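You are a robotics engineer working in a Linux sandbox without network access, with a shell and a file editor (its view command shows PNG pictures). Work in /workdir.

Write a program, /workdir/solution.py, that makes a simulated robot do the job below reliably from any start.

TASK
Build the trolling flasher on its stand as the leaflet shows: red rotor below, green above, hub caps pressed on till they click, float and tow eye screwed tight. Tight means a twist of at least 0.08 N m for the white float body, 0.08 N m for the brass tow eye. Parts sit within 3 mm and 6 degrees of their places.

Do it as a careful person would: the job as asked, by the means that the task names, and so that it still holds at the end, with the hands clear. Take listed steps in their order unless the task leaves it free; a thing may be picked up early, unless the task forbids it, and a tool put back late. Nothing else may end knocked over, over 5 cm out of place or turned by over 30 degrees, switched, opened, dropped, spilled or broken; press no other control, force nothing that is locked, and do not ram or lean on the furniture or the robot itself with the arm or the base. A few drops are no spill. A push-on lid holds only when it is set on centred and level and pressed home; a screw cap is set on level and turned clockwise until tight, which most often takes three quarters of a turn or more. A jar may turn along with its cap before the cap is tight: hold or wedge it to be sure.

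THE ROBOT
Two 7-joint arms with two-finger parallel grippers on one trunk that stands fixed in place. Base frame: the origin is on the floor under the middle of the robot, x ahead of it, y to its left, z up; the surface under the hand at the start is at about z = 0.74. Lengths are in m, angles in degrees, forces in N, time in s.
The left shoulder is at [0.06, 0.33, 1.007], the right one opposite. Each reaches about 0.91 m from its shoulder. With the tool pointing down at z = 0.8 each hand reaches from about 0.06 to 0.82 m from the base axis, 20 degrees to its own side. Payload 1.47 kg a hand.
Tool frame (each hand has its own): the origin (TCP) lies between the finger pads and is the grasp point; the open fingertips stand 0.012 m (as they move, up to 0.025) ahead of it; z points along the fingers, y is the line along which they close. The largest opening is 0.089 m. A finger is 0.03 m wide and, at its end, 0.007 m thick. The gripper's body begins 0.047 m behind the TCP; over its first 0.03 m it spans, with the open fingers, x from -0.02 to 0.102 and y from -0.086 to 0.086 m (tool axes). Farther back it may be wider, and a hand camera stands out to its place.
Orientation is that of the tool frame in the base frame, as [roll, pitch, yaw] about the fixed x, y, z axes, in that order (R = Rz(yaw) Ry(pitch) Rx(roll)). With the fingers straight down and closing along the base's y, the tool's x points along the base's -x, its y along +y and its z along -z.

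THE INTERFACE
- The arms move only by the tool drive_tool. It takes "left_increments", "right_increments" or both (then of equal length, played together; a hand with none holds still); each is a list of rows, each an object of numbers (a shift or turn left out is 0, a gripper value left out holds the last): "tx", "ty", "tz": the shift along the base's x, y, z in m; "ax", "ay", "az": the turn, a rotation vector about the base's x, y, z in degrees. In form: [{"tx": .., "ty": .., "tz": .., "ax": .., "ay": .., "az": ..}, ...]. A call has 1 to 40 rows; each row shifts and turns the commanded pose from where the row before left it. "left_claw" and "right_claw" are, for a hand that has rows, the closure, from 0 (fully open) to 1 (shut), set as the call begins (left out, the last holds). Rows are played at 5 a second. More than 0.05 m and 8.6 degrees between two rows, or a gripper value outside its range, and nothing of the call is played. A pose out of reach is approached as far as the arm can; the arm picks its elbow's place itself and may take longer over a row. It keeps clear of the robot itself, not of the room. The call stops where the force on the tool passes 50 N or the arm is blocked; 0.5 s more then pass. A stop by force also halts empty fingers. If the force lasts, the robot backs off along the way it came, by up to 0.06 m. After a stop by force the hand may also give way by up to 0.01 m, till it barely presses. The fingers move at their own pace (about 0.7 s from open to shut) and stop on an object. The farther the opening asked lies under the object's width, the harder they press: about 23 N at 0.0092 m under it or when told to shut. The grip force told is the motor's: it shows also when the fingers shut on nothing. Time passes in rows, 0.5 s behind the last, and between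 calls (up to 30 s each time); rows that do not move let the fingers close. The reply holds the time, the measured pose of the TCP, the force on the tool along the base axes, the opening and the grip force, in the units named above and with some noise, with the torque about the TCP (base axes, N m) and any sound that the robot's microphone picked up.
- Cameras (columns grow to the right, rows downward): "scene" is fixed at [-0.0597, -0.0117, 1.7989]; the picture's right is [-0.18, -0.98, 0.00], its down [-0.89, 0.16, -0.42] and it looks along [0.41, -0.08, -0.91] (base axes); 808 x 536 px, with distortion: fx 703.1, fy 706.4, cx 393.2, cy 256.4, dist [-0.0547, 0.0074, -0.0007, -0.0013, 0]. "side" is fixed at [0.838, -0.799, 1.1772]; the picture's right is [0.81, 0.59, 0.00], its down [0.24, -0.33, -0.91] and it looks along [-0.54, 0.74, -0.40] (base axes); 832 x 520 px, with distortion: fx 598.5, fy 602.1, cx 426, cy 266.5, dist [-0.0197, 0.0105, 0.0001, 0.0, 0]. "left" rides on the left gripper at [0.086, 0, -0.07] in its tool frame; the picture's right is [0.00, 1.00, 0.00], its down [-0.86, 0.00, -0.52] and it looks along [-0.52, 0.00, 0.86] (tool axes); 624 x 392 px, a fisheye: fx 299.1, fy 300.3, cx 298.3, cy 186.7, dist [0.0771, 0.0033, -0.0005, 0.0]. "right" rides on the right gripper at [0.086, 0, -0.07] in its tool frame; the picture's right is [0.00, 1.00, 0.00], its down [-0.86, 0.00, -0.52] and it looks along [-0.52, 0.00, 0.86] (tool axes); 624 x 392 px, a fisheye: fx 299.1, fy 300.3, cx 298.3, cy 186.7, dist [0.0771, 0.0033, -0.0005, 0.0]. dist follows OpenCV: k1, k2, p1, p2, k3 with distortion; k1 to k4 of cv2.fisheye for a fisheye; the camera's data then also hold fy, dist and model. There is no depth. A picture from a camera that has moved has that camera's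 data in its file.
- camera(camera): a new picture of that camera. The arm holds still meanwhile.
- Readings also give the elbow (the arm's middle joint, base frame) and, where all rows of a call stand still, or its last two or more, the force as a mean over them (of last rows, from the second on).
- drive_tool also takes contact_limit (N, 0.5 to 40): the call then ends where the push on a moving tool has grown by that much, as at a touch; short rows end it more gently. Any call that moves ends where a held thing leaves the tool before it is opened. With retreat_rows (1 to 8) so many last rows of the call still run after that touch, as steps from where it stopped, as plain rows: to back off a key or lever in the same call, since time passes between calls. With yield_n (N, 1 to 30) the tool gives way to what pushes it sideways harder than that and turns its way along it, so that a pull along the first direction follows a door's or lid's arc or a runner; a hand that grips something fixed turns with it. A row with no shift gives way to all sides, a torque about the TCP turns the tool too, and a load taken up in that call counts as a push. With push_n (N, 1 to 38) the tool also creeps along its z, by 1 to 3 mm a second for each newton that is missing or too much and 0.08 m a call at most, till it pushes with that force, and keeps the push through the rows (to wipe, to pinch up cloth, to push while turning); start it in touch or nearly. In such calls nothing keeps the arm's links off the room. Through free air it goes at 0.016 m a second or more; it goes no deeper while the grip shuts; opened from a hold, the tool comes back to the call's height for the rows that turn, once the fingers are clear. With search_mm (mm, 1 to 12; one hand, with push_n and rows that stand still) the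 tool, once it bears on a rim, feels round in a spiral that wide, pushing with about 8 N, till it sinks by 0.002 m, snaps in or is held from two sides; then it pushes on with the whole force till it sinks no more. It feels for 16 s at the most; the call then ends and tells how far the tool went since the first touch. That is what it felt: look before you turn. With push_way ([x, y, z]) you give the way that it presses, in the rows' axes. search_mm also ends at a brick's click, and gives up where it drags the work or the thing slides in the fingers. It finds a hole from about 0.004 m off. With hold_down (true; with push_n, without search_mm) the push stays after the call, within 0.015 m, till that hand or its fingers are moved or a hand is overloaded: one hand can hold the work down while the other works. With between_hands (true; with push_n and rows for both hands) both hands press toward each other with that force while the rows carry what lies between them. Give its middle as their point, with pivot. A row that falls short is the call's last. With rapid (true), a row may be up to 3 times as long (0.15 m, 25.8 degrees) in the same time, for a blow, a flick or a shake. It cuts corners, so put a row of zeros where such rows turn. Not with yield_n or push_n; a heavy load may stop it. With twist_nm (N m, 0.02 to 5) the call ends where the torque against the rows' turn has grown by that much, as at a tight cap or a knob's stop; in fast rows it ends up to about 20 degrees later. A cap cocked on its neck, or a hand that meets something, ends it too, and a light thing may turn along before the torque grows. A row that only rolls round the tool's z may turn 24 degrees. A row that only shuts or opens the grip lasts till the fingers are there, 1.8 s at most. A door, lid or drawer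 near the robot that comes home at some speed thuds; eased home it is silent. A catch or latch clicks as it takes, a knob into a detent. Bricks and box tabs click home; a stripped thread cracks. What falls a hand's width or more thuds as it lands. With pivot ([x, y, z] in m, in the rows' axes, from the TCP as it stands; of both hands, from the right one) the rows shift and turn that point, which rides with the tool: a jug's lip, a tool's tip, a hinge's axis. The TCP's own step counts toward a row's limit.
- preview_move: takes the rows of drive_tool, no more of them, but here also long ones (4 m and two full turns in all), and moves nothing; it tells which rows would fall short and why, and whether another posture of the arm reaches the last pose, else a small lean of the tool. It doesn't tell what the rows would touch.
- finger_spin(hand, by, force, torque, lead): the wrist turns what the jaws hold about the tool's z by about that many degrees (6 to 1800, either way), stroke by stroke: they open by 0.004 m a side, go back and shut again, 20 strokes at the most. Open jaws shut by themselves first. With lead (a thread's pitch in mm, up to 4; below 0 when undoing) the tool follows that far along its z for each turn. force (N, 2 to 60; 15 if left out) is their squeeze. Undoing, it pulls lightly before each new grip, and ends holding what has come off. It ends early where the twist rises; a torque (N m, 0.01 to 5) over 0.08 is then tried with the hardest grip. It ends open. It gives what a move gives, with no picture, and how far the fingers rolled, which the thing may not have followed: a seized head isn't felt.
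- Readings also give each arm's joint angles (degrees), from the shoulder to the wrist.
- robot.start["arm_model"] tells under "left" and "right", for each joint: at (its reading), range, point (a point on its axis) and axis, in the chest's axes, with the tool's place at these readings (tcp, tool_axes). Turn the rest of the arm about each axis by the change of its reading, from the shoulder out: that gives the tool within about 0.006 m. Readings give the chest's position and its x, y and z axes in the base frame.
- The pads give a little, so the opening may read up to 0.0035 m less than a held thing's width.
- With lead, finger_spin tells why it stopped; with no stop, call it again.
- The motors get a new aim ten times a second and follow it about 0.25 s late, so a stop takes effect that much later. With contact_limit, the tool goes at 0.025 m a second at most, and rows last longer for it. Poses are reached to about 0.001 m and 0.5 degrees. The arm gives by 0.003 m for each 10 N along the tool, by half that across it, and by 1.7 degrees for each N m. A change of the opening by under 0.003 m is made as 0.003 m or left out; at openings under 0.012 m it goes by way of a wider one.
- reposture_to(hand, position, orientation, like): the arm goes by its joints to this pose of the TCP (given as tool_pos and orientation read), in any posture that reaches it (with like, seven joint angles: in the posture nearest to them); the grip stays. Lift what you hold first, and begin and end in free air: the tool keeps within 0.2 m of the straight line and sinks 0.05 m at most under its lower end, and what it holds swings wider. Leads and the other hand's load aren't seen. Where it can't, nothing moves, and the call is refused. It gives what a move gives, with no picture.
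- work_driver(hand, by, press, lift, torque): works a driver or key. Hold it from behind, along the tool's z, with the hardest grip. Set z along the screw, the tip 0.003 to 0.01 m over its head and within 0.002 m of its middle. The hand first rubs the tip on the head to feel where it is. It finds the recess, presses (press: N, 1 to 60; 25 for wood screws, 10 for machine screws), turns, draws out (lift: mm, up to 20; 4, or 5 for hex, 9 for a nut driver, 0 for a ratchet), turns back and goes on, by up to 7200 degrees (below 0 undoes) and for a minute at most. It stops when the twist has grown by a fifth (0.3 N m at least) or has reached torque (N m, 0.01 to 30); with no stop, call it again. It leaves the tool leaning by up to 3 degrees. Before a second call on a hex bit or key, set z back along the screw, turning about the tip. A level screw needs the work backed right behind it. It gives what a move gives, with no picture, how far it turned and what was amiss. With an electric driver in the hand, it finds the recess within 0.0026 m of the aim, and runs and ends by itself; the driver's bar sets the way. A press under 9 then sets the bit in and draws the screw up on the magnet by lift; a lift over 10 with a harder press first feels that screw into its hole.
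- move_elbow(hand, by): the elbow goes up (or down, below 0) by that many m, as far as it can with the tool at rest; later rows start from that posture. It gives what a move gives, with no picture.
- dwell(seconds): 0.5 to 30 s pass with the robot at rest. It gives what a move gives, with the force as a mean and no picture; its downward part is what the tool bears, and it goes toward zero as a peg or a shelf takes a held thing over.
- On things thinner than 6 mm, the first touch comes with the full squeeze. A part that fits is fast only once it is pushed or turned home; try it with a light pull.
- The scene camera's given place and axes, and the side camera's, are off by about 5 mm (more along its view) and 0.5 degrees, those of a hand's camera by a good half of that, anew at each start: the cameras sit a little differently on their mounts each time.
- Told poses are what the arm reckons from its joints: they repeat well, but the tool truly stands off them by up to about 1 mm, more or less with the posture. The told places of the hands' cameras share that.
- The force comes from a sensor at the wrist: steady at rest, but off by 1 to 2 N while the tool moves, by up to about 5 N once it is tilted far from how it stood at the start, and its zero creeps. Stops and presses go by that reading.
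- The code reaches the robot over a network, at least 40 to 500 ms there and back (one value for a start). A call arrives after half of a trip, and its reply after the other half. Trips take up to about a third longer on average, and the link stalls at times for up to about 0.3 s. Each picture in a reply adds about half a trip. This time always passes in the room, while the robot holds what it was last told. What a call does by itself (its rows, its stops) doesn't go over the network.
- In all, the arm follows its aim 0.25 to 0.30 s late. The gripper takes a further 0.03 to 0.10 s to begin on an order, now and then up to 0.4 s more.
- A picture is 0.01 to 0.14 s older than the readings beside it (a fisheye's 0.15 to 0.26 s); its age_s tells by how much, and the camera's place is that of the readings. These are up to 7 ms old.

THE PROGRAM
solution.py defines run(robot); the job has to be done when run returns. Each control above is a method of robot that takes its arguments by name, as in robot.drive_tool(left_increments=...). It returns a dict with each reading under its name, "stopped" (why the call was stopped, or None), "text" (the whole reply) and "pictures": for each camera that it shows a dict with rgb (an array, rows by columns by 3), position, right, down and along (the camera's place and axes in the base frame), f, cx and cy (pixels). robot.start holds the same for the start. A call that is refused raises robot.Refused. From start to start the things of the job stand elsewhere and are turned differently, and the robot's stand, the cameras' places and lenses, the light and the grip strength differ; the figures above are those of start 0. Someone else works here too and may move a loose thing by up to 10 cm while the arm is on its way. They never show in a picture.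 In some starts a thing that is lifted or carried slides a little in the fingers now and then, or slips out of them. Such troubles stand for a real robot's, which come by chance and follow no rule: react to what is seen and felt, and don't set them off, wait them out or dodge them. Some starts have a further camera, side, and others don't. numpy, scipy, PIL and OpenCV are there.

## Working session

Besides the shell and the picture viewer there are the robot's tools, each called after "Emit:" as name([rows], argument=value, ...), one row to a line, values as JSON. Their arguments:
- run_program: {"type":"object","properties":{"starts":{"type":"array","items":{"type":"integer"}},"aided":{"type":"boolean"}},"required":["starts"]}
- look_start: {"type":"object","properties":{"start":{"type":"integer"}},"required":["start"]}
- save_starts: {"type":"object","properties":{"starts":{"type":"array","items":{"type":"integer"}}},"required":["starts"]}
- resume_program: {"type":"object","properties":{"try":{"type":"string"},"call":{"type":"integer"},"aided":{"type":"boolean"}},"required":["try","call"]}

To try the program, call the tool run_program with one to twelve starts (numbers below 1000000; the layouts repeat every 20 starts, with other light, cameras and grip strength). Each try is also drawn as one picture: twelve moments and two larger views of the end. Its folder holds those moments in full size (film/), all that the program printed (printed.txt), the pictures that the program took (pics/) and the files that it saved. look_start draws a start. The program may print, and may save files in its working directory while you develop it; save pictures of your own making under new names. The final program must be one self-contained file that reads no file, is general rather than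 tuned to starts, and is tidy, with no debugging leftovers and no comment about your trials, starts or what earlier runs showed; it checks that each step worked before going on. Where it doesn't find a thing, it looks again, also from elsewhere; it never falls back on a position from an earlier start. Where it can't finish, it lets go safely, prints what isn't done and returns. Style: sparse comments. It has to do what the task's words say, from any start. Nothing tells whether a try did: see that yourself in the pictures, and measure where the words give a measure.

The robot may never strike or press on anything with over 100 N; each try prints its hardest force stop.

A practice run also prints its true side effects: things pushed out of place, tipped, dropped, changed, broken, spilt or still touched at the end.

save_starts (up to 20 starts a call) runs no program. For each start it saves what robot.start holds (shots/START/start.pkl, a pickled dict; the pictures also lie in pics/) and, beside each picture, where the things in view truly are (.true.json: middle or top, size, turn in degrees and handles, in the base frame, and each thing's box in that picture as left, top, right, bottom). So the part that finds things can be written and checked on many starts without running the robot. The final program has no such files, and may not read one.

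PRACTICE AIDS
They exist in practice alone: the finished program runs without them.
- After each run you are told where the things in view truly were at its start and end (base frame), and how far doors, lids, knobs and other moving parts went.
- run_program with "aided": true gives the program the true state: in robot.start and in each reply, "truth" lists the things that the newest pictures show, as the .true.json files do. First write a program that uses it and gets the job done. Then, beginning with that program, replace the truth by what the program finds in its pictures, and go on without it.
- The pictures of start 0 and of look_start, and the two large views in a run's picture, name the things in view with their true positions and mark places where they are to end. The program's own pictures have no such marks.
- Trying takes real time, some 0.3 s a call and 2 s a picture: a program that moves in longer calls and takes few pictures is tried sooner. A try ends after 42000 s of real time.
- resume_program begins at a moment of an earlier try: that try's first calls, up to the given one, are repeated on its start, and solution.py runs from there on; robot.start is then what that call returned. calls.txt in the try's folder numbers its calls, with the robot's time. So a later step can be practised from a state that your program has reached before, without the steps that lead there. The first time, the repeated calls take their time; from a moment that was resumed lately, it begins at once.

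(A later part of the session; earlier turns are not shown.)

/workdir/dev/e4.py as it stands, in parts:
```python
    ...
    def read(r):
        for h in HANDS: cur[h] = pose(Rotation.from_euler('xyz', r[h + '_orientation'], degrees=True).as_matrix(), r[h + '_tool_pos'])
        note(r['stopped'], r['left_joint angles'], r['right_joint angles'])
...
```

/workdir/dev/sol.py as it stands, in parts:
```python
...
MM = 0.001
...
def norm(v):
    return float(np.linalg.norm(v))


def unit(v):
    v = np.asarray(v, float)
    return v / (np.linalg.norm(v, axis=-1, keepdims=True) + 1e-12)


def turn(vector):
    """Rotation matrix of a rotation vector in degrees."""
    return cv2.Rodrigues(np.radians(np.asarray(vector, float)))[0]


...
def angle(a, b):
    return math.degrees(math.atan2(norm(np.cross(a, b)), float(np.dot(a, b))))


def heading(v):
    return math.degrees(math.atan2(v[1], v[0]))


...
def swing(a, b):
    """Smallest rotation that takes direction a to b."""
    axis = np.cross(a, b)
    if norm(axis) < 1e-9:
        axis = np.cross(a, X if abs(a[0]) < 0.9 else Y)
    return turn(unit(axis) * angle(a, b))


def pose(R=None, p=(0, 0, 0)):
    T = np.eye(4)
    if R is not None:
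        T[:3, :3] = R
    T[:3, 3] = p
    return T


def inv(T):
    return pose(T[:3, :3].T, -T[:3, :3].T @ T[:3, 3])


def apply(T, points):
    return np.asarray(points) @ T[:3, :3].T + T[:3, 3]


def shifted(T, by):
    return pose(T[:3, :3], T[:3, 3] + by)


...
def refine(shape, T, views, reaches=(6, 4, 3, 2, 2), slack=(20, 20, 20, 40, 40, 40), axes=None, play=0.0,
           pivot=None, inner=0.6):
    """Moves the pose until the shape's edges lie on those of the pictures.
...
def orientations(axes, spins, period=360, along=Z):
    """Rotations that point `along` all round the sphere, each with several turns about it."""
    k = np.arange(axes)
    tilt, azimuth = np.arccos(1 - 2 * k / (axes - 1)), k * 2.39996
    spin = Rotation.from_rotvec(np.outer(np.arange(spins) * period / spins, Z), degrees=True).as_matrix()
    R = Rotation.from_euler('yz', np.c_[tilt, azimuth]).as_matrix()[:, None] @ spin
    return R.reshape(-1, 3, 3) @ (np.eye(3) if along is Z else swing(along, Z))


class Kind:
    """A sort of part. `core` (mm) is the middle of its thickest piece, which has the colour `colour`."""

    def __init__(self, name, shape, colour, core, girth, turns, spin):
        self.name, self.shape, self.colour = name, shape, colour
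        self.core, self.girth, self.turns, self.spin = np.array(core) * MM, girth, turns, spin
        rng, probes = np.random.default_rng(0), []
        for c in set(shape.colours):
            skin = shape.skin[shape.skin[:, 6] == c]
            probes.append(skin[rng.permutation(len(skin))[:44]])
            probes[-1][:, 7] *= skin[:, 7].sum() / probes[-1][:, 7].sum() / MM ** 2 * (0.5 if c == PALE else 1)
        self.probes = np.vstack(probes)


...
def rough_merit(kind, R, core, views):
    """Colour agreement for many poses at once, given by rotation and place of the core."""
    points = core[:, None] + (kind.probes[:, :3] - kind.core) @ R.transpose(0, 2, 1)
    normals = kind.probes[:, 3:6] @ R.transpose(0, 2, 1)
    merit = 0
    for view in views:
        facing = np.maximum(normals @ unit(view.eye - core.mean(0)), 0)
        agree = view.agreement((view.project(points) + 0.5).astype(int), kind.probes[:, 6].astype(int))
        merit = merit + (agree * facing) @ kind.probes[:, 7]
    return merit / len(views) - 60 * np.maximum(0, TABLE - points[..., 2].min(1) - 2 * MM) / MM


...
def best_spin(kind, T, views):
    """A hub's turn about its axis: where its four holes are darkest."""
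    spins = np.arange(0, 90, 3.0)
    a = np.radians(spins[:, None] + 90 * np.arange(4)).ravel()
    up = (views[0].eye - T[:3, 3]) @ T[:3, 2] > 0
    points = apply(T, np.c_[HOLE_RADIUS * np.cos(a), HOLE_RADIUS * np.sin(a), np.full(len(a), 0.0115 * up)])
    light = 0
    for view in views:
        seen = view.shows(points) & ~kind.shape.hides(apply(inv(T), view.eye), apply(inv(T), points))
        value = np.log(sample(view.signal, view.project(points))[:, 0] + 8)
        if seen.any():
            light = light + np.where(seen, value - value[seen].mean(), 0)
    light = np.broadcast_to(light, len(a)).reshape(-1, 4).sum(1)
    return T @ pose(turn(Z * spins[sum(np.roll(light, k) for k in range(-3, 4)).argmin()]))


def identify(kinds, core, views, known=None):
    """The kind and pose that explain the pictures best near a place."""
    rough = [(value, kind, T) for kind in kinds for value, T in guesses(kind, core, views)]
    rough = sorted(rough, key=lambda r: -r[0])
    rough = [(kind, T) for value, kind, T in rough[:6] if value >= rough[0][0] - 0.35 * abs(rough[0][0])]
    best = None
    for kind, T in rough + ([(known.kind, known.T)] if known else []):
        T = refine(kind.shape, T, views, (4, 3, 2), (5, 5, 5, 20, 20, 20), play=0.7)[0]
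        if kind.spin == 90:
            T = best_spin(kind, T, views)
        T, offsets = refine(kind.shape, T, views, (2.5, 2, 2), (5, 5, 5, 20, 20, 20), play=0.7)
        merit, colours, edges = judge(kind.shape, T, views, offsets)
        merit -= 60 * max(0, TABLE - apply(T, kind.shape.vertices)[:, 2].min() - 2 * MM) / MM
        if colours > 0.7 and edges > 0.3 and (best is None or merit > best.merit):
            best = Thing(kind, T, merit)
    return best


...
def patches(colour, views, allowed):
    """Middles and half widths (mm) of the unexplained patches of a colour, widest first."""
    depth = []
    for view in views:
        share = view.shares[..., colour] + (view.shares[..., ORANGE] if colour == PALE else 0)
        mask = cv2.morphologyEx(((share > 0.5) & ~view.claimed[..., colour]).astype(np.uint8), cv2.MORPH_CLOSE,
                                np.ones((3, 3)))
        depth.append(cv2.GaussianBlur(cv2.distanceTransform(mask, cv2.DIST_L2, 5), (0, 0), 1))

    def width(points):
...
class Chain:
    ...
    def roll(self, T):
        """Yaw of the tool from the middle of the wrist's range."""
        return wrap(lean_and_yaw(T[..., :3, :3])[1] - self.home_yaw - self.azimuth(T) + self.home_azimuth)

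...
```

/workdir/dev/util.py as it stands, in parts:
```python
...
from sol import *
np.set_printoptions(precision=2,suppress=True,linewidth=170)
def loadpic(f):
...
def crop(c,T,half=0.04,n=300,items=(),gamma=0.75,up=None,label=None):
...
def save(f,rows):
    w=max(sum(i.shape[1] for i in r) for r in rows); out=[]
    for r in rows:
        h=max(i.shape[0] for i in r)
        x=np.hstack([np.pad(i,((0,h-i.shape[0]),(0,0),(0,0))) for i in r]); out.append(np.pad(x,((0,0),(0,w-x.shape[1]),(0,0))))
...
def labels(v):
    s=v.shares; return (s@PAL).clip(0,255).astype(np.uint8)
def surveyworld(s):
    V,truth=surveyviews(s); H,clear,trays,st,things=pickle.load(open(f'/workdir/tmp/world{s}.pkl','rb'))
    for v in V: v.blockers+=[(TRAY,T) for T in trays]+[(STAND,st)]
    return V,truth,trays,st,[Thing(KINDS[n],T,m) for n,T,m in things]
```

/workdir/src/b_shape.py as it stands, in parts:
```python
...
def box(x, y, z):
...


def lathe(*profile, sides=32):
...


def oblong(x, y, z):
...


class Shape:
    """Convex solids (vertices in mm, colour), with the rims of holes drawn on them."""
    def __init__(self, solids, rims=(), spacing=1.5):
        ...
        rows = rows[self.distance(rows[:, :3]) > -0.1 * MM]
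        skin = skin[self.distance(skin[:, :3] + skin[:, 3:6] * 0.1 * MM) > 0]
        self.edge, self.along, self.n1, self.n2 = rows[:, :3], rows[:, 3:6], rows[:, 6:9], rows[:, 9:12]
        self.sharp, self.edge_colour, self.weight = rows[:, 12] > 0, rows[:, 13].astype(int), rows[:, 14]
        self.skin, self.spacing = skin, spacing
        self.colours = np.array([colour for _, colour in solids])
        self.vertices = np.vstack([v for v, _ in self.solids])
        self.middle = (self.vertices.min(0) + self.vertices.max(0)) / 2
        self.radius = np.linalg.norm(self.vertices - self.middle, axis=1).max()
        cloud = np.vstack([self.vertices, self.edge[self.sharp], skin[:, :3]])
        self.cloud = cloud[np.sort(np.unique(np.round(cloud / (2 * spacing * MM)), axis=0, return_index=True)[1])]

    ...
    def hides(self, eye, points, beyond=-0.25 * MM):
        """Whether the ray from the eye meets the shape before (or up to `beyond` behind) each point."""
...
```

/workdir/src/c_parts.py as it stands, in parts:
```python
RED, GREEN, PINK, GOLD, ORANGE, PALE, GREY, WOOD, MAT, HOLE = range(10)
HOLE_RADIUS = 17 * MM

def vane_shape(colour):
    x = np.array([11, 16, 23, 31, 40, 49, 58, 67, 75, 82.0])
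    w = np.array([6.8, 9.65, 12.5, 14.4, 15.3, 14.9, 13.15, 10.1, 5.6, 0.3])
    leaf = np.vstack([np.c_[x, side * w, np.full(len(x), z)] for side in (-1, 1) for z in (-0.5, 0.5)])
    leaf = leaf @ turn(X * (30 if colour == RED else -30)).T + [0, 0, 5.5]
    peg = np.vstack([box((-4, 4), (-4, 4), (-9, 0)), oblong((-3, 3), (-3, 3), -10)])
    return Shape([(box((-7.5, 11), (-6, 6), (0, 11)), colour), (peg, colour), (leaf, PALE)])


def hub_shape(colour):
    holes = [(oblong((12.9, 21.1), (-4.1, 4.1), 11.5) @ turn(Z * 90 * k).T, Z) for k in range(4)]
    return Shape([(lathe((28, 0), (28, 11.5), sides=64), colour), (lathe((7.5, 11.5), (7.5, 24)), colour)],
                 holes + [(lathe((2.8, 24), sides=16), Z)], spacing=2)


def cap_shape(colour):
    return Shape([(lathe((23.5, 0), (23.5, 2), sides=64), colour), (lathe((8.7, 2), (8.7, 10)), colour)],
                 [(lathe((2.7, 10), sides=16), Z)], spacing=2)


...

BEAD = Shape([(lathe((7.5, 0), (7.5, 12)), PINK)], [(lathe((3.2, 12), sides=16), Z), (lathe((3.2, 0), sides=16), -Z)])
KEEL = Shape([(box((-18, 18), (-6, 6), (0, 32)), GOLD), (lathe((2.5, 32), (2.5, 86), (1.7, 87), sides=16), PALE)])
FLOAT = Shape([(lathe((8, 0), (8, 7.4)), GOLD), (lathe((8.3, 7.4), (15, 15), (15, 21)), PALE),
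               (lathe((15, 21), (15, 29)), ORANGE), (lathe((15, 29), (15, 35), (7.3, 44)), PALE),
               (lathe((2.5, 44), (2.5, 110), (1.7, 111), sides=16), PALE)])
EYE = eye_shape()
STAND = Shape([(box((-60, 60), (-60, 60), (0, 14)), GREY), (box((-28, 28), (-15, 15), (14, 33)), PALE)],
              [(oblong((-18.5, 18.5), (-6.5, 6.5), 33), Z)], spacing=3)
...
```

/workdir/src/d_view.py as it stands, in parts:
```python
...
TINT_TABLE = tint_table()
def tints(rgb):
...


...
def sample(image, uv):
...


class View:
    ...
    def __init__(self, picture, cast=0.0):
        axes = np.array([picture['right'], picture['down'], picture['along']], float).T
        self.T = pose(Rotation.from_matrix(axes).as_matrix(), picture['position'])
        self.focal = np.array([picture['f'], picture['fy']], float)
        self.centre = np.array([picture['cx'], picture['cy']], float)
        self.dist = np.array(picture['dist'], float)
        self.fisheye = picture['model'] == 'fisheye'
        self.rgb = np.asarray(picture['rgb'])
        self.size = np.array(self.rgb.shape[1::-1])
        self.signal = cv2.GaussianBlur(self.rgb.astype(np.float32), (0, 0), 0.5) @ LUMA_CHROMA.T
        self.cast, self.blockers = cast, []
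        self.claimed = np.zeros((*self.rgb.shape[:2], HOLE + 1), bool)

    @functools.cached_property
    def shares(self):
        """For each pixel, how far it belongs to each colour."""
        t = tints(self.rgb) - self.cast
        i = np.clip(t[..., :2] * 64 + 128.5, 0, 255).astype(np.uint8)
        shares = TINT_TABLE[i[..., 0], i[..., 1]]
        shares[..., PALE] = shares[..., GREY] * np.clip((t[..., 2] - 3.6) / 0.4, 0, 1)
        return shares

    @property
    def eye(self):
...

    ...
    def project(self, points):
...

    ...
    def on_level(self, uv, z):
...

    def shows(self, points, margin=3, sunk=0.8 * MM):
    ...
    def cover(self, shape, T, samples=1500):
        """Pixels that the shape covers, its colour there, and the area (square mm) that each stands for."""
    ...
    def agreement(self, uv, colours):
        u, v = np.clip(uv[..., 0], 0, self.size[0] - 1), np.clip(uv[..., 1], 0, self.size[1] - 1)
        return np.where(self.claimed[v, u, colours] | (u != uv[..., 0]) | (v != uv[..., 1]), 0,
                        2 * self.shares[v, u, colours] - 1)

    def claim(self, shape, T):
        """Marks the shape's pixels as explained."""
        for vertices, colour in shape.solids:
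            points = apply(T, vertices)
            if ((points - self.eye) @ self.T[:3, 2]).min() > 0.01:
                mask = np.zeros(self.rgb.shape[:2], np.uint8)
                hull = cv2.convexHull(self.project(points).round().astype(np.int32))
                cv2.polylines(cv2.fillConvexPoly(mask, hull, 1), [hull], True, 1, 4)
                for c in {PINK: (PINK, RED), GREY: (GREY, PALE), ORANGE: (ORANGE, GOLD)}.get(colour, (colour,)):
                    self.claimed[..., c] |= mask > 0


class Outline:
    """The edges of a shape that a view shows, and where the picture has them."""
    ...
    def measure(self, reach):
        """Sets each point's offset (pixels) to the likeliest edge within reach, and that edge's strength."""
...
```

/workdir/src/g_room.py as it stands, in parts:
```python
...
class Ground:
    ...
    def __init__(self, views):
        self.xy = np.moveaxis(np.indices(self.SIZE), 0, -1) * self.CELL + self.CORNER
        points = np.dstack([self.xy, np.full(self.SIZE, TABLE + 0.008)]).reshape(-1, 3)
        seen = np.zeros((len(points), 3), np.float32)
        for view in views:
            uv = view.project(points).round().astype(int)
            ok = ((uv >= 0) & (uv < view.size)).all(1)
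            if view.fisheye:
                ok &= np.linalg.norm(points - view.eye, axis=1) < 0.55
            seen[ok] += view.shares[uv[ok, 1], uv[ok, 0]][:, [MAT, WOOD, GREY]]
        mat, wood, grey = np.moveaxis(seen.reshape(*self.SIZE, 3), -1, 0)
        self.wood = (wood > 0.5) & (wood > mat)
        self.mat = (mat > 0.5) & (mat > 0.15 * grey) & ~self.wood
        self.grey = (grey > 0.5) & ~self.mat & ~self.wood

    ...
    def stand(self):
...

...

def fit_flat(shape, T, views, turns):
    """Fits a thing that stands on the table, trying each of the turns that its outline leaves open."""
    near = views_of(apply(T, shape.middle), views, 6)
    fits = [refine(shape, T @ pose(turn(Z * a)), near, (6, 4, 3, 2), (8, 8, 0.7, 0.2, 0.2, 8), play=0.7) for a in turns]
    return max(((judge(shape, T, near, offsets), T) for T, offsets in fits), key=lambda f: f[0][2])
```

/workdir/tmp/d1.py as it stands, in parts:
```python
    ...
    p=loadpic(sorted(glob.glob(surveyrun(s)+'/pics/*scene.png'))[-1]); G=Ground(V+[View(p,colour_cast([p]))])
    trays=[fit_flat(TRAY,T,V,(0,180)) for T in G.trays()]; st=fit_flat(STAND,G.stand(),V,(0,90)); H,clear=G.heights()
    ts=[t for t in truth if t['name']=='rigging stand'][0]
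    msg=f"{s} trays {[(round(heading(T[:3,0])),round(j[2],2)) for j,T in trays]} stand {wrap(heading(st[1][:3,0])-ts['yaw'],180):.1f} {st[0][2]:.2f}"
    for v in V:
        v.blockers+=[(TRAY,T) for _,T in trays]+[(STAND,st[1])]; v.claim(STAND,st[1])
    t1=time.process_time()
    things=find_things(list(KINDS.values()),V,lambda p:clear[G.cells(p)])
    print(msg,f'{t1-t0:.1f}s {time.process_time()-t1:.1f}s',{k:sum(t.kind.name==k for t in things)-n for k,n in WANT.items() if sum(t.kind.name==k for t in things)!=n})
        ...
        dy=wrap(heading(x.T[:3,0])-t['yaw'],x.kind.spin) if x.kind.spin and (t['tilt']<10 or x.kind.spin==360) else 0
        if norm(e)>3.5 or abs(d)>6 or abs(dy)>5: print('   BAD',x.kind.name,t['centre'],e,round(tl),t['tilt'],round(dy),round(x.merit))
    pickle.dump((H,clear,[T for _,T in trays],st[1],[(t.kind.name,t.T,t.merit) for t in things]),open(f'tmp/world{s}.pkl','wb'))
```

```bash
cd /workdir && export OMP_NUM_THREADS=1 && python - <<'E'
import re
p='src/c_parts.py'; s=open(p).read()
s=s.replace('''    holes = [(oblong((12.9, 21.1), (-4.1, 4.1), 11.5) @ turn(Z * 90 * k).T, Z) for k in range(4)]
    return Shape([(lathe((28, 0), (28, 11.5), sides=64), colour), (lathe((7.5, 11.5), (7.5, 24)), colour)],
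                 holes + [(lathe((2.8, 24), sides=16), Z)], spacing=2)''','''    holes = [(oblong((12.9, 21.1), (-4.1, 4.1), z) @ turn(Z * 90 * k).T, side)
             for k in range(4) for z, side in ((11.5, Z), (0, -Z))]
    return Shape([(lathe((28, 0), (28, 11.5), sides=64), colour), (lathe((7.5, 11.5), (7.5, 24)), colour)],
                 holes + bore(2.8, 24), spacing=2)''')
s=s.replace('''    return Shape([(lathe((23.5, 0), (23.5, 2), sides=64), colour), (lathe((8.7, 2), (8.7, 10)), colour)],
                 [(lathe((2.7, 10), sides=16), Z)], spacing=2)''','''    return Shape([(lathe((23.5, 0), (23.5, 1.5), sides=64), colour), (lathe((8.7, 1.5), (8.7, 10.3)), colour)],
                 bore(2.6, 10.3), spacing=2)''')
s=s.replace('''def vane_shape(colour):''','''def bore(radius, height):
    return [(lathe((radius, height), sides=16), Z), (lathe((radius, 0), sides=16), -Z)]


def vane_shape(colour):''')
s=s.replace('''BEAD = Shape([(lathe((7.5, 0), (7.5, 12)), PINK)], [(lathe((3.2, 12), sides=16), Z), (lathe((3.2, 0), sides=16), -Z)])''','''BEAD = Shape([(lathe((6, 0), (7.4, 1.5), (7.4, 10.5), (6, 12)), PINK)], bore(3.6, 12), spacing=1.2)''')
i=s.index('STAND = Shape'); s=s[:i]+'''STAND = Shape([(box((-60, 60), (-60, 60), (0, 14)), GREY), (box((-28.2, 28.2), (-15.3, 15.3), (14, 33)), PALE)],
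              [(oblong((-18.4, 18.4), (-6.4, 6.4), 33), Z)], spacing=3)
BOARD = [(box((-117, 117), (-132, 132), (0, 11.7)), WOOD), (box((18.2, 42.7), (-122, 122), (11.7, 24)), WOOD)]
TRAY = Shape(BOARD, spacing=5)
KEEL_TRAY = Shape(BOARD + [(box((-45.6, -15.4), (-107, -53), (11.7, 24)), WOOD)], spacing=5)
RACK_SEATS = [pose(None, np.array([30.5, y, 24]) * MM) for y in (-93, -31, 31, 93)]
KEEL_SEAT = pose(turn(Z * 90), np.array([-30.5, -80, 13]) * MM)

'''
open(p,'w').write(s)

p='src/d_view.py'; s=open(p).read()
s=s.replace('''        self.claimed = np.zeros((*self.rgb.shape[:2], HOLE + 1), bool)

    @functools.cached_property
    def shares(self):
        """For each pixel, how far it belongs to each colour."""
        t = tints(self.rgb) - self.cast
        i = np.clip(t[..., :2] * 64 + 128.5, 0, 255).astype(np.uint8)
        shares = TINT_TABLE[i[..., 0], i[..., 1]]
        shares[..., PALE] = shares[..., GREY] * np.clip((t[..., 2] - 3.6) / 0.4, 0, 1)
        return shares
''','''        self.claimed = np.zeros(self.rgb.shape[:2], np.uint16)

    @functools.cached_property
    def codes(self):
        t = tints(self.rgb) - self.cast
        return np.clip(t * [64, 64, 255 / 0.4] + [128.5, 128.5, -3.6 * 255 / 0.4], 0, 255).astype(np.uint8)

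    def share(self, colours, at=...):
        """How far pixels belong to the colours."""
        a, b, light = np.moveaxis(self.codes[at], -1, 0)
        pale = np.equal(colours, PALE)
        return TINT_TABLE[a, b, np.where(pale, GREY, colours)] * np.where(pale, light / np.float32(255), 1)

    def free(self, colours, at=...):
        return self.claimed[at] >> colours & 1 == 0
''')
s=s.replace('''        return np.where(self.claimed[v, u, colours] | (u != uv[..., 0]) | (v != uv[..., 1]), 0,
                        2 * self.shares[v, u, colours] - 1)''','''        counts = self.free(colours, (v, u)) & (u == uv[..., 0]) & (v == uv[..., 1])
        return counts * (2 * self.share(colours, (v, u)) - 1)''')
s=s.replace('''                    self.claimed[..., c] |= mask > 0''','''                    self.claimed[mask > 0] |= 1 << c''')
open(p,'w').write(s)
p='src/g_room.py'; s=open(p).read()
s=s.replace('''            seen[ok] += view.shares[uv[ok, 1], uv[ok, 0]][:, [MAT, WOOD, GREY]]''','''            seen[ok] += view.share(np.array([MAT, WOOD, GREY]), (uv[ok, 1:], uv[ok, :1]))''')
s=s.replace('''def fit_flat(shape, T, views, turns):
    """Fits a thing that stands on the table, trying each of the turns that its outline leaves open."""
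    near = views_of(apply(T, shape.middle), views, 6)
    fits = [refine(shape, T @ pose(turn(Z * a)), near, (6, 4, 3, 2), (8, 8, 0.7, 0.2, 0.2, 8), play=0.7) for a in turns]
    return max(((judge(shape, T, near, offsets), T) for T, offsets in fits), key=lambda f: f[0][2])
''','''def fit_flat(shapes, T, views, turns):
    """Fits a thing that stands on the table, trying each shape and each turn that its outline leaves open."""
    near, fits = views_of(T[:3, 3], views, 6), []
    for shape, a in itertools.product(shapes, turns):
        S, offsets = refine(shape, T @ pose(turn(Z * a)), near, (6, 4, 3, 2), (8, 8, 0.7, 0.2, 0.2, 8), play=0.7)
        fits.append((judge(shape, S, near, offsets), shape, S))
    return max(fits, key=lambda f: f[0][3])
''')
open(p,'w').write(s)
p='dev/util.py'; s=open(p).read()
s=s.replace("s=v.shares; return","s=np.dstack([v.share(c) for c in range(10)]); return")
s=s.replace("for v in V: v.blockers+=[(TRAY,T) for T in trays]+[(STAND,st)]","trays=[(KEEL_TRAY if k else TRAY,T) for k,T in trays]\n    for v in V: v.blockers+=trays+[(STAND,st)]")
open(p,'w').write(s)
E
cat > src/f_find.py <<'E'
# ----------------------------------------------------------- finding parts

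TABLE = 0.74


def orientations(axes, spins, period=360, along=Z):
    """Rotations that point `along` all round the sphere, each with several turns about it."""
    k = np.arange(axes)
    tilt, azimuth = np.arccos(1 - 2 * k / (axes - 1)), k * 2.39996
    spin = Rotation.from_rotvec(np.outer(np.arange(spins) * period / spins, Z), degrees=True).as_matrix()
    R = Rotation.from_euler('yz', np.c_[tilt, azimuth]).as_matrix()[:, None] @ spin
    return R.reshape(-1, 3, 3) @ (np.eye(3) if along is Z else swing(along, Z))


SIGHTS = orientations(120, 1)[:, :, 2]


class Kind:
    """A sort of part.

    `core` (mm) is the middle of its thickest piece, which has the colour `colour` and looks `girth` mm thick.
    It repeats itself every `spin` degrees about its z (0: round) and lies at rest with one of `ups` upward.
    """

    def __init__(self, name, shape, colour, core, girth, turns, spin, ups):
        self.name, self.shape, self.colour = name, shape, colour
        self.sort = name.split()[-1]
        self.core, self.girth, self.turns, self.spin, self.ups = np.array(core) * MM, girth, turns, spin, ups
        rng, probes = np.random.default_rng(0), []
        for c in set(shape.colours):
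            skin = shape.skin[shape.skin[:, 6] == c]
            probes.append(skin[rng.permutation(len(skin))[:44]])
            probes[-1][:, 7] *= skin[:, 7].sum() / probes[-1][:, 7].sum() / MM ** 2 * (0.5 if c == PALE else 1)
        probes = np.vstack(probes)
        self.probes, self.probe_colours = probes[:, :3] - self.core, probes[:, 6].astype(int)
        self.probe_areas = np.array([np.maximum(probes[:, 3:6] @ sight, 0) * probes[:, 7]
                                     * ~shape.hides(sight, probes[:, :3]) for sight in SIGHTS])


class Thing:
    def __init__(self, kind, T, merit=0.0):
        self.kind, self.shape, self.T, self.merit = kind, kind.shape, T, merit

    @property
    def core(self):
        return apply(self.T, self.kind.core)


VANE_TURNS, DISC_TURNS = orientations(260, 12, along=X), orientations(60, 1)
KINDS = {kind.name: kind for kind in [
    Kind('keel', KEEL, GOLD, (0, 0, 16), (4, 20), orientations(150, 8, 180), 180, (Z, X, Y)),
    Kind('bead', BEAD, PINK, (0, 0, 6), (3, 10), DISC_TURNS, 0, (Z, X)),
    Kind('float', FLOAT, PALE, (0, 0, 25), (8, 20), orientations(500, 1), 0, (Z,)),
    Kind('eye', EYE, GOLD, (0, 0, 17), (2.4, 16), orientations(80, 6, 180), 180, (Z, unit([0, 0.97, -0.22]))),
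    *[kind for name, colour in (('red', RED), ('green', GREEN)) for kind in (
        Kind(name + ' hub', hub_shape(colour), colour, (0, 0, 7), (7, 34), DISC_TURNS, 90, (Z, -Z)),
        Kind(name + ' cap', cap_shape(colour), colour, (0, 0, 2), (7, 28), DISC_TURNS, 0, (Z, -Z)),
        Kind(name + ' vane', vane_shape(colour), colour, (1.5, 0, 4), (3, 13), VANE_TURNS, 360, ()))]]}


class Supports:
    """What parts lie on: the table and the fixtures, as (shape, pose) pairs."""

    LEVELS = TABLE + np.array([0, 12, 24]) * MM

    def __init__(self, fixtures):
        self.fixtures = fixtures

    def distance(self, points):
        flat = points.reshape(-1, 3)
        d = flat[:, 2] - TABLE
        for shape, T in self.fixtures:
            local = apply(inv(T), flat)
            near = (np.abs(local - shape.middle) < shape.half + 0.03).all(1)
            if near.any():
                d[near] = np.minimum(d[near], shape.distance(local[near]))
        return d.reshape(points.shape[:-1])

    def seats(self, kind):
        """Poses in which a part stands in a socket."""
        trays = [(shape, T) for shape, T in self.fixtures if shape is not STAND]
        if kind.sort == 'vane':
            return [T @ seat @ pose(turn(Z * a)) for _, T in trays for seat in RACK_SEATS for a in (0, 180)]
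        return [T @ KEEL_SEAT for shape, T in trays if shape is KEEL_TRAY and kind.sort == 'keel']


def judge(shape, T, views, offsets=None):
    """How well the pictures bear a pose out.

    Gives a merit, the shares of its colours and of its edges that are there, and the edges' part of the merit.
    """
    sums = np.full(4, 1e-6)
    for k, view in enumerate(views):
        S = T if offsets is None else shifted(T, offsets[k])
        uv, colours, area = view.cover(shape, S)
        weight = area * np.where(colours == PALE, 0.5, 1)
        sums[:2] += view.agreement(uv, colours) @ weight, weight.sum()
        line = Outline(view, shape, S)
        if len(line.uv) > 3:
            line.measure(2)
            weight = line.weight * shape.spacing * np.where(line.outer | (line.colour == HOLE), 1, 0.5)
            sums[2:] += (line.strength * np.exp(-(line.offset / 0.9) ** 2)) @ weight, weight.sum()
    agree, area, found, length = sums / len(views)
    return agree + 3 * (found - 0.4 * length), (1 + agree / area) / 2, found / length, found - 0.4 * length


def rough_merit(kind, R, core, views, supports):
    """Colour agreement for many poses at once, given by rotation and place of the core."""
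    points = core[:, None] + kind.probes @ R.transpose(0, 2, 1)
    merit = 0
    for view in views:
        areas = kind.probe_areas[((view.eye - core.mean(0)) @ R @ SIGHTS.T).argmax(1)]
        merit = merit + (view.agreement((view.project(points) + 0.5).astype(int), kind.probe_colours) * areas).sum(1)
    merit = merit / len(views)
    sunk = np.maximum(0, -supports.distance(points[:, ::2]).min(1) / MM - 2)
    return merit - np.abs(merit) * np.minimum(0.04 * sunk, 1)


def guesses(kind, core, views, supports, R, count, flat=False):
    """Distinct poses near a place that the colours speak for, starting from the rotations R."""
    rng, found = np.random.default_rng(0), []
    merit = rough_merit(kind, R, np.tile(core, (len(R), 1)), views, supports)
    while len(found) < count and merit.max() > -1e9:
        best, place = R[merit.argmax()], core
        alike = R[:, :, 2] @ best[:, 2] > 0.85
        if kind.spin > 90:
            side = R[:, :, 0] @ best[:, 0]
            alike &= (np.abs(side) if kind.spin == 180 else side) > 0.85
        merit[alike] = -np.inf
        for size in (1, 1, 0.7, 0.5, 0.3, 0.2):
            steps = rng.normal(size=(40, 6)) * size * (np.arange(40) > 0)[:, None] * ((0, 0, 1, 1, 1, 0) if flat else 1)
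            tried = Rotation.from_rotvec(steps[:, :3] * 8, degrees=True).as_matrix() @ best
            places = place + steps[:, 3:] * 2.5 * MM
            value = rough_merit(kind, tried, places, views, supports)
            best, place = tried[value.argmax()], places[value.argmax()]
        found.append((value.max(), kind, pose(best, place - best @ kind.core), 'flat' if flat else 'free'))
    return found


def candidates(kind, core, views, supports):
    """Rough poses of a part near a place: lying anyhow, flat on a support, or in a socket."""
    lowest = ((kind.shape.vertices - kind.core) @ kind.turns[:, 2].T).min(0) + core[2]
    found = guesses(kind, core, views, supports, kind.turns[lowest > min(TABLE - 0.015, np.quantile(lowest, 0.8))], 6)
    for up, level in itertools.product(kind.ups, supports.LEVELS):
        height = level - ((kind.shape.vertices - kind.core) @ up).min()
        if abs(height - core[2]) < 0.014:
            yaws = [0] if kind.spin <= 90 and abs(up[2]) == 1 else range(0, 360, 12)
            R = np.array([turn(Z * yaw) @ swing(up, Z) for yaw in yaws])
            found += guesses(kind, np.r_[core[:2], height], views, supports, R, 1, flat=True)
    seats = [T for T in supports.seats(kind) if norm(apply(T, kind.core) - core) < 0.014]
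    return found, [(kind, T, 'seated') for T in seats]


def best_spin(kind, T, views):
    """A hub's turn about its axis: where its four holes are darkest."""
    spins = np.arange(0, 90, 3.0)
    a = np.radians(spins[:, None] + 90 * np.arange(4)).ravel()
    up = (views[0].eye - T[:3, 3]) @ T[:3, 2] > 0
    points = apply(T, np.c_[HOLE_RADIUS * np.cos(a), HOLE_RADIUS * np.sin(a), np.full(len(a), 0.0115 * up)])
    light = 0
    for view in views:
        seen = view.shows(points) & ~kind.shape.hides(apply(inv(T), view.eye), apply(inv(T), points))
        value = np.log(sample(view.signal, view.project(points))[:, 0] + 8)
        if seen.any():
            light = light + np.where(seen, value - value[seen].mean(), 0)
    light = np.broadcast_to(light, len(a)).reshape(-1, 4).sum(1)
    return T @ pose(turn(Z * spins[sum(np.roll(light, k) for k in range(-3, 4)).argmin()]))


SLACKS = {'free': (5, 5, 5, 20, 20, 20), 'flat': (5, 5, 0.5, 0.4, 0.4, 20), 'seated': (3, 3, 0.7, 1.5, 1.5, 4)}


def settle(kind, T, lie, views, supports):
    """Fits a rough pose closely. A pose that is at rest counts for more, one that floats or sinks in for less."""
    T = refine(kind.shape, T, views, (4, 3, 2), SLACKS[lie], play=0.7)[0]
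    if kind.spin == 90:
        T = best_spin(kind, T, views)
    T, offsets = refine(kind.shape, T, views, (2.5, 2, 2), SLACKS[lie], play=0.7)
    merit, colours, edges, _ = judge(kind.shape, T, views, offsets)
    clear = 0 if lie == 'seated' else supports.distance(apply(T, kind.shape.cloud)).min() / MM
    merit *= (1 if lie == 'free' else 1.06) - np.clip(0.04 * (abs(clear) - 1.5), 0, 0.15 if clear > 0 else 0.9)
    thing = Thing(kind, T, merit if colours > 0.7 and edges > 0.3 else 0)
    thing.lie = lie
    return thing


def identify(kinds, core, views, supports, known=None):
    """The kind and pose that explain the pictures best near a place."""
    rough, poses = [], [(known.kind, known.T, known.lie)] if known else []
    for kind in kinds:
        found, seated = candidates(kind, core, views, supports)
        rough += found
        poses += seated
    rough.sort(key=lambda r: -r[0])
    rough = [r[1:] for r in rough if r[0] >= rough[0][0] - 0.3 * abs(rough[0][0])]
    poses += [r for r in rough if r[2] == 'free'][:4] + [r for r in rough if r[2] == 'flat'][:3]
    return max((settle(*p, views, supports) for p in poses), key=lambda thing: thing.merit)


def views_of(point, views, count=5):
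    seeing = [v for v in views if v.shows(point[None], 10, 8 * MM)[0]]
    return sorted(seeing, key=lambda v: norm(v.eye - point))[:count]


def patches(colour, views, allowed):
    """Middles and half widths (mm) of the unexplained patches of a colour, widest first."""
    depth = []
    for view in views:
        share = view.share(colour) + (view.share(ORANGE) if colour == PALE else 0)
        mask = cv2.morphologyEx(((share > 0.5) & view.free(colour)).astype(np.uint8), cv2.MORPH_CLOSE, np.ones((3, 3)))
        depth.append(cv2.GaussianBlur(cv2.distanceTransform(mask, cv2.DIST_L2, 5), (0, 0), 1))

    def width(points):
        widths = np.full((len(views), len(points)), np.nan)
        for view, d, row in zip(views, depth, widths):
            far = np.linalg.norm(points - view.eye, axis=1)
            if far.min() < 0.45:
                seen = view.shows(points, 6) & (far < 0.45)
                row[seen] = (sample(d, view.project(points)) * far / view.focal[0] / MM)[seen]
        count = np.isfinite(widths).sum(0)
        return np.where(count > 1, (np.nansum(np.sqrt(widths), 0) / np.maximum(count, 1)) ** 2, 0)

    found = []
    for view, d in zip(views, depth):
        v, u = np.nonzero((d == cv2.dilate(d, np.ones((15, 15)))) & (d > (6 if colour == PALE else 2)))
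        rough = view.on_level(np.c_[u, v], TABLE + 0.015)
        for k in np.flatnonzero(allowed(rough) & (np.linalg.norm(rough - view.eye, axis=1) < 0.42)):
            if any(norm(np.cross(p - view.eye, unit(rough[k] - view.eye))) < (w + 3) * MM for p, w in found):
                continue
            points = view.on_level(np.c_[u, v][k], TABLE + np.arange(3, 60, 3) * MM)
            points = points[width(points).argmax()] + 2 * MM * box(*[range(-2, 3)] * 3)
            widths = width(points)
            if widths.max() > 2.4 and allowed(points[widths.argmax()][None])[0]:
                found.append((points[widths.argmax()], widths.max()))
    return sorted(found, key=lambda f: -f[1])


def find_things(kinds, views, supports, allowed):
    things = []
    for colour in (RED, GREEN, PINK, PALE, GOLD):
        tried = []
        while any(kind.colour == colour for kind in kinds):
            before = len(things)
            for core, width in patches(colour, views, allowed):
                fitting = [k for k in kinds if k.colour == colour and k.girth[0] < width < k.girth[1]]
                near = views_of(core, views)
                taken = any(t.shape.distance(apply(inv(t.T), core[None]))[0] < 2 * MM for t in things)
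                if not fitting or len(near) < 2 or taken or any(norm(core - p) < 5 * MM for p in tried):
                    continue
                tried.append(core)
                thing = identify(fitting, core, near, supports)
                if thing.merit > 60:
                    things.append(thing)
                    for view in views:
                        view.claim(thing.shape, thing.T)
            if len(things) == before:
                break
    return things


E
python - <<'E'
p='src/b_shape.py'; s=open(p).read()
s=s.replace('''        self.radius = np''','''        self.half = self.vertices.max(0) - self.middle
        self.radius = np''')
open(p,'w').write(s)
p='tmp/d1.py'; s=open(p).read()
s=s.replace("trays=[fit_flat(TRAY,T,V,(0,180)) for T in G.trays()]; st=fit_flat(STAND,G.stand(),V,(0,90))","trays=[fit_flat((TRAY,KEEL_TRAY),T,V,(0,180)) for T in G.trays()]; st=fit_flat((STAND,),G.stand(),V,(0,90)); fx=[t[1:] for t in trays+[st]]; st=st[::2]")
s=s.replace("[(round(heading(T[:3,0])),round(j[2],2)) for j,T in trays]","[(round(heading(T[:3,0])),int(sh is KEEL_TRAY)) for j,sh,T in trays]")
s=s.replace("v.blockers+=[(TRAY,T) for _,T in trays]+[(STAND,st[1])]","v.blockers+=fx")
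s=s.replace("V,lambda p","V,Supports(fx),lambda p").replace("[T for _,T in trays]","[(sh is KEEL_TRAY,T) for _,sh,T in trays]").replace("round(x.merit))","round(x.merit),x.lie)")
open(p,'w').write(s)
E
./dev/build.sh; (python tmp/d1.py 0 1 2 3 4 5 6 7 8 9 > tmp/o1 2>&1 & python tmp/d1.py 10 11 12 13 14 15 16 17 18 19 > tmp/o2 2>&1; wait); cat tmp/o1 tmp/o2
```

```text
0 trays [(0, 1), (0, 0)] stand 0.2 0.58 2.4s 11.4s {}
1 trays [(0, 1), (0, 0)] stand -0.3 0.53 2.4s 11.9s {}
   BAD red vane [0.484, 0.547, 0.752] [1.65 2.64 7.15] 161 20 -1 1069 free
   BAD red vane [0.359, 0.56, 0.75] [-3.86 -5.19  2.91] 107 74 0 1244 free
   BAD red vane [0.403, 0.246, 0.752] [-0.56 -2.32  6.04] 160 20 0 1191 free
   BAD red cap [0.34, 0.404, 0.757] [ 1.    0.64 -3.14] 179 0 0 1710 flat
2 trays [(0, 0), (0, 0)] stand -0.0 0.59 2.2s 10.3s {}
   BAD red vane [0.522, 0.258, 0.77] [0.07 0.22 7.09] 170 10 0 898 free
   BAD green vane [0.674, -0.263, 0.752] [3.86 5.48 9.87] 153 20 2 485 free
3 trays [(0, 1), (0, 0)] stand 0.0 0.57 2.2s 12.4s {}
   BAD red vane [0.282, 0.511, 0.75] [-4.94 -5.69  0.98] 108 74 0 1141 free
   BAD green vane [0.224, -0.215, 0.75] [10.16 -1.08  6.49] 106 119 11 371 free
   BAD green vane [0.438, -0.334, 0.752] [-1.97 -2.18  6.8 ] 159 20 0 1136 free
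4 trays [(0, 1), (0, 0)] stand 0.5 0.62 2.4s 11.7s {}
   BAD bead [0.39, 0.35, 0.758] [-0.58  0.5   1.75] 7 0 0 223 free
   BAD red vane [0.538, 0.14, 0.764] [ 4.07 -4.91  0.5 ] 97 84 -1 754 free
   BAD red vane [0.385, 0.423, 0.75] [-5.53 -4.45  3.42] 107 74 0 874 free
   BAD red vane [0.452, 0.068, 0.75] [-6.57 -4.07  1.78] 107 74 0 951 free
   BAD green vane [0.393, -0.486, 0.746] [-0.92 -0.21  8.44] 171 9 0 895 free
5 trays [(0, 1), (0, 0)] stand -0.1 0.60 2.3s 11.1s {}
   BAD red vane [0.569, 0.471, 0.75] [0.01 5.74 2.51] 107 74 0 710 free
   BAD red vane [0.473, 0.478, 0.75] [-5.81  2.82  2.04] 106 74 -1 815 free
   BAD red vane [0.494, 0.139, 0.75] [1.53 6.72 2.79] 107 74 0 901 free
   BAD green vane [0.48, -0.391, 0.752] [-1.03 -3.34  7.83] 160 20 0 818 free
6 trays [(0, 1), (0, 0)] stand -0.0 0.68 2.3s 11.8s {'float': -1}
   BAD red vane [0.442, 0.441, 0.75] [-1.69 -6.66  2.13] 108 74 1 1304 free
   BAD red vane [0.378, 0.142, 0.75] [-4.4  -6.85  1.24] 106 75 1 1046 free
   BAD red cap [0.34, 0.304, 0.757] [ 1.58 -1.12 -3.29] 179 0 0 1958 flat
7 trays [(0, 1), (0, 0)] stand 0.2 0.55 2.2s 11.7s {}
   BAD bead [0.325, 0.078, 0.747] [0.19 1.25 1.18] 99 90 0 272 free
   BAD bead [0.31, -0.205, 0.758] [1.29 0.7  0.46] 144 0 0 215 free
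   BAD red vane [0.289, 0.425, 0.75] [-6.94  0.95  0.89] 108 74 -1 701 free
   BAD red vane [0.342, 0.133, 0.759] [-5.79  0.47  5.34] 124 55 1 904 free
8 trays [(0, 0), (0, 0)] stand -0.5 0.53 2.1s 10.9s {}
   BAD red vane [0.54, 0.304, 0.771] [ 0.55 -5.14  1.8 ] 111 69 4 638 free
   BAD red vane [0.558, 0.204, 0.75] [5.3  6.29 2.26] 108 74 0 837 free
   BAD green vane [0.521, -0.282, 0.761] [-3.56  3.1   6.44] 151 29 0 1231 free
9 trays [(0, 1), (0, 0)] stand -0.0 0.56 2.2s 11.1s {}
10 trays [(-6, 1), (0, 0)] stand -0.3 0.67 2.4s 13.0s {'green vane': 2}
   BAD red hub [0.385, 0.399, 0.764] [ -0.77   1.75 -11.29] 180 0 0 2965 flat
11 trays [(-4, 1), (0, 0)] stand -0.1 0.56 2.3s 12.4s {}
   BAD bead [0.458, 0.456, 0.758] [0.4  0.38 0.65] 68 0 0 263 free
   BAD green vane [0.383, -0.347, 0.752] [ 0.34 -1.61  7.38] 160 20 1 1000 free
12 trays [(0, 1), (0, 0)] stand -0.3 0.61 2.2s 11.7s {}
   BAD red vane [0.459, 0.462, 0.762] [ 3.31 -7.88 15.29] 114 74 -8 434 free
   BAD green vane [0.301, -0.249, 0.752] [-4.16  0.12  6.57] 161 20 0 948 free
13 trays [(0, 1), (0, 0)] stand 0.5 0.54 2.2s 14.4s {'green vane': 1}
   BAD bead [0.31, 0.145, 0.758] [-0.34  0.92  0.76] 104 0 0 186 free
   BAD red vane [0.458, 0.101, 0.75] [0.48 4.38 6.86] 152 28 0 1294 free
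14 trays [(0, 1), (5, 0)] stand -0.2 0.61 2.4s 11.7s {'red vane': -1}
   BAD bead [0.389, -0.14, 0.758] [1.34 1.84 1.24] 117 0 0 150 free
   BAD red vane [0.558, 0.474, 0.75] [-6.93 -0.84  0.7 ] 107 74 0 1053 free
   BAD red vane [0.361, 0.243, 0.75] [196.11 -46.14  14.52] 0 76 -63 1297 seated
   BAD green vane [0.324, -0.283, 0.75] [ 5.17  6.44 18.59] 151 74 -3 479 free
   BAD green vane [0.543, -0.331, 0.765] [-5.27  1.48  4.82] 139 42 -1 1266 free
   BAD red cap [0.44, 0.304, 0.757] [ 1.28  0.16 -4.04] 179 0 0 1966 flat
15 trays [(0, 1), (0, 0)] stand 0.1 0.59 2.2s 12.7s {}
   BAD bead [0.285, -0.082, 0.758] [-0.11  0.58  2.06] 118 0 0 250 free
   BAD red vane [0.52, 0.452, 0.75] [8.11 0.46 1.38] 108 74 0 916 free
16 trays [(0, 1), (0, 0)] stand -0.4 0.59 2.3s 11.5s {'float': 1}
   BAD red vane [0.489, 0.404, 0.762] [-7.1   0.21  0.51] 107 74 0 751 free
   BAD red vane [0.6, 0.465, 0.75] [ 1.35 -2.28  1.74] 92 74 -2 621 free
   BAD red vane [0.488, 0.199, 0.758] [0.56 0.83 7.67] 170 9 0 1006 free
   BAD green vane [0.533, -0.39, 0.752] [-2.76 -2.9   6.55] 160 20 0 1041 free
17 trays [(0, 1), (0, 0)] stand -0.3 0.54 2.2s 11.2s {}
   BAD red vane [0.563, 0.432, 0.75] [ 3.31  6.62 -0.64] 119 74 2 349 free
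   BAD green vane [0.574, -0.257, 0.759] [ 2.2  -0.92  8.17] 171 10 1 953 free
18 trays [(0, 1), (0, 0)] stand -0.3 0.57 2.2s 12.3s {}
   BAD red vane [0.435, 0.528, 0.75] [-4.31 -0.79  1.85] 108 74 0 964 free
   BAD red vane [0.43, 0.254, 0.758] [2.28 2.52 7.71] 171 9 0 890 free
19 trays [(0, 1), (0, 0)] stand 0.3 0.57 2.2s 11.5s {}
   BAD red vane [0.522, 0.495, 0.752] [0.64 2.78 6.59] 160 20 0 1155 free
   BAD green vane [0.267, -0.124, 0.751] [3.93 0.16 5.77] 144 34 0 834 free
```

```bash
cd /workdir && export OMP_NUM_THREADS=1 && cat > tmp/d4.py <<'E'
import sys; sys.path.insert(0,'dev')
from util import *
rows=[]
for s,name,c in ((6,'red vane',[0.442,0.441,0.75]),(1,'red vane',[0.403,0.246,0.752]),(16,'green vane',[0.533,-0.39,0.752]),(0,'green vane',[0.32,-0.426,0.762]),(18,'red vane',[0.43,0.254,0.758])):
    V,truth,trays,st,things=surveyworld(s); k=KINDS[name]
    x=min([x for x in things if x.kind is k],key=lambda x:norm(apply(x.T,k.shape.middle)-c)); near=views_of(x.core,V); row=[]
    T,off=refine(k.shape,x.T,near,(2.5,2,2),(5,5,5,20,20,20),play=0.7)
    T2=x.T@pose(turn(X*180),[0,0,0.011]); T2,off2=refine(k.shape,T2,near,(3,2.5,2,2),(5,5,5,20,20,20),play=0.7)
    print(np.array(judge(k.shape,T,near,off)),np.array(judge(k.shape,T2,near,off2)))
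    for v,o in list(zip(near,off))[:3]: row+=[crop(v,apply(T,k.core),0.025,200,it) for it in ([],[(k.shape,shifted(T,o))])]
    rows.append(row)
save('tmp/a.png',rows)
E
python tmp/d4.py
```

```text
[1331.97    0.92    0.75   89.38] [1545.18    0.97    0.86  110.69]
[1189.66    0.97    0.76   99.49] [1257.92    0.98    0.81  108.07]
[1040.84    0.95    0.75   91.3 ] [1182.36    0.97    0.82  109.69]
[1001.78    0.96    0.77   96.22] [748.36   0.85   0.68  71.52]
[939.03   0.89   0.53  38.4 ] [1023.01    0.9     0.58   48.95]
```

View /workdir/tmp/a.png

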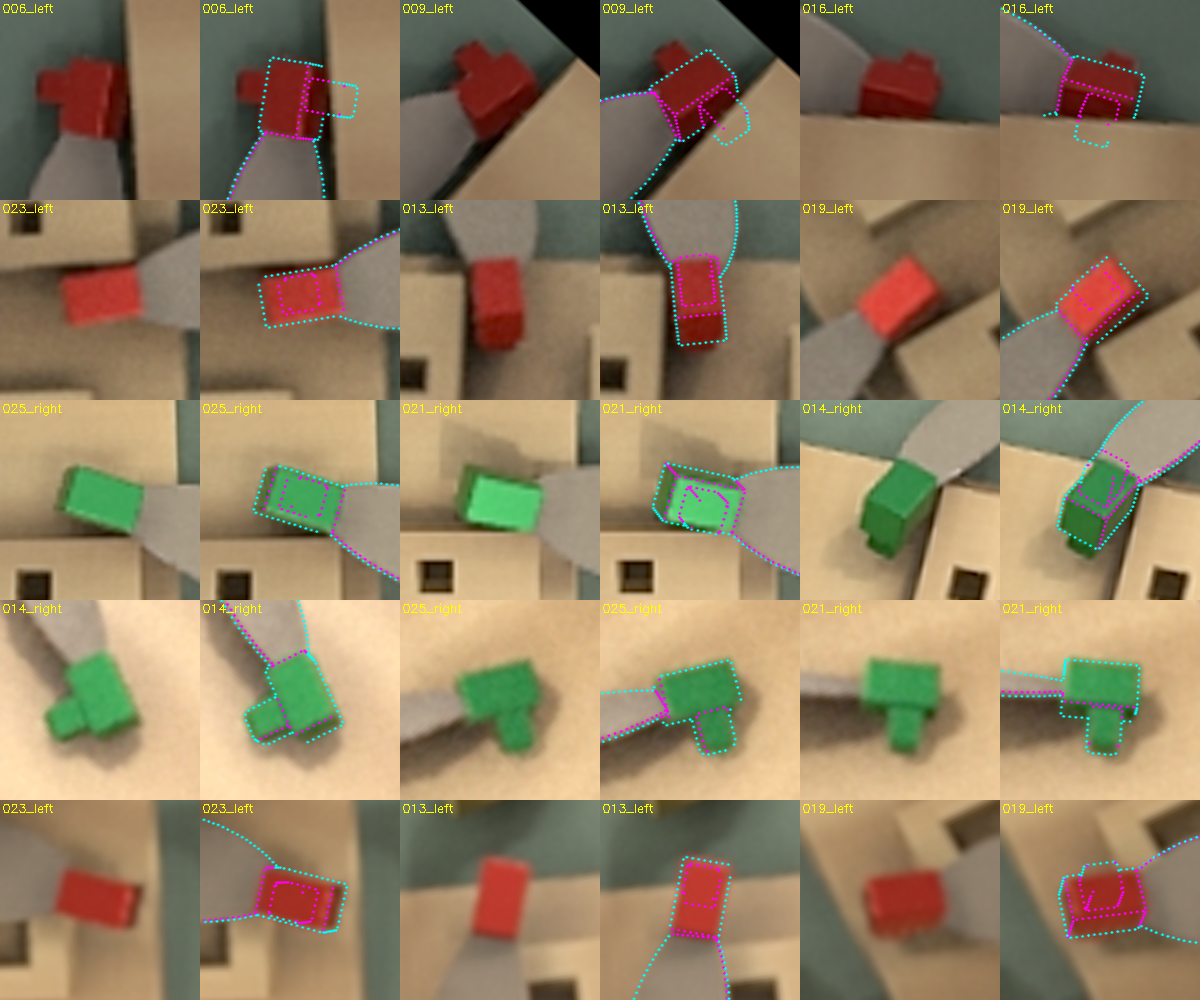

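```bash
cd /workdir && export OMP_NUM_THREADS=1 && cat > tmp/d5.py <<'E'
import sys; sys.path.insert(0,'dev')
from util import *
for s,name,c in ((6,'red vane',[0.442,0.441,0.75]),(1,'red vane',[0.403,0.246,0.752]),(14,'red vane',[0.361,0.243,0.75]),(17,'red vane',[0.563,0.432,0.75])):
    V,truth,trays,st,things=surveyworld(s); k=KINDS[name]; sup=Supports(trays+[(STAND,st)])
    x=min([x for x in things if x.kind is k],key=lambda x:norm(apply(x.T,k.shape.middle)-c)); near=views_of(x.core,V)
    T2=x.T@pose(turn(X*180),[0,0,0.011]); T2,off2=refine(k.shape,T2,near,(3,2.5,2,2),(5,5,5,20,20,20),play=0.7)
    print([rough_merit(k,T[None,:3,:3],apply(T,k.core)[None],near,sup) for T in (x.T,T2)], apply(T2,k.core))
    P=patches(k.colour,V,lambda p:np.ones(len(p),bool)); core,w=min(P,key=lambda p:norm(p[0]-c)); print(core,w)
    print([(round(v),round(angle(T[:3,2],Z)),round(heading(T[:3,0]))) for v,_,T,_ in candidates(k,core,near,sup)[0]])
E
python - <<'E'
p='/workdir/dev/util.py'; s=open(p).read()
s=s.replace("precision=2","precision=3"); open(p,'w').write(s)
E
python tmp/d5.py
```

```text
[array([1196.738]), array([601.023])] [0.476 0.432 0.747]
[0.476 0.431 0.751] 8.568350276159922
[(1266, 135, 167), (1204, 139, 167), (1261, 104, 167), (1224, 143, 166), (1102, 151, 163), (715, 28, 164)]
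[array([938.102]), array([617.333])] [0.398 0.279 0.765]
[0.397 0.279 0.765] 7.053374192952795
[(819, 122, -85), (910, 159, -84), (899, 165, -83), (623, 24, -83), (839, 167, -85), (894, 162, -85)]
[array([484.518]), array([965.784])] [0.521 0.197 0.77 ]
[0.345 0.211 0.752] 7.920156763870556
[(508, 122, -169), (513, 118, -167), (382, 48, -154), (460, 137, -164), (393, 66, -157), (484, 95, -169)]
[array([509.888]), array([187.832])] [0.531 0.443 0.746]
[0.531 0.444 0.749] 8.668475786510415
[(555, 116, -12), (382, 73, -24), (460, 94, -11), (256, 66, 77), (280, 25, -9), (243, 82, 52)]
```

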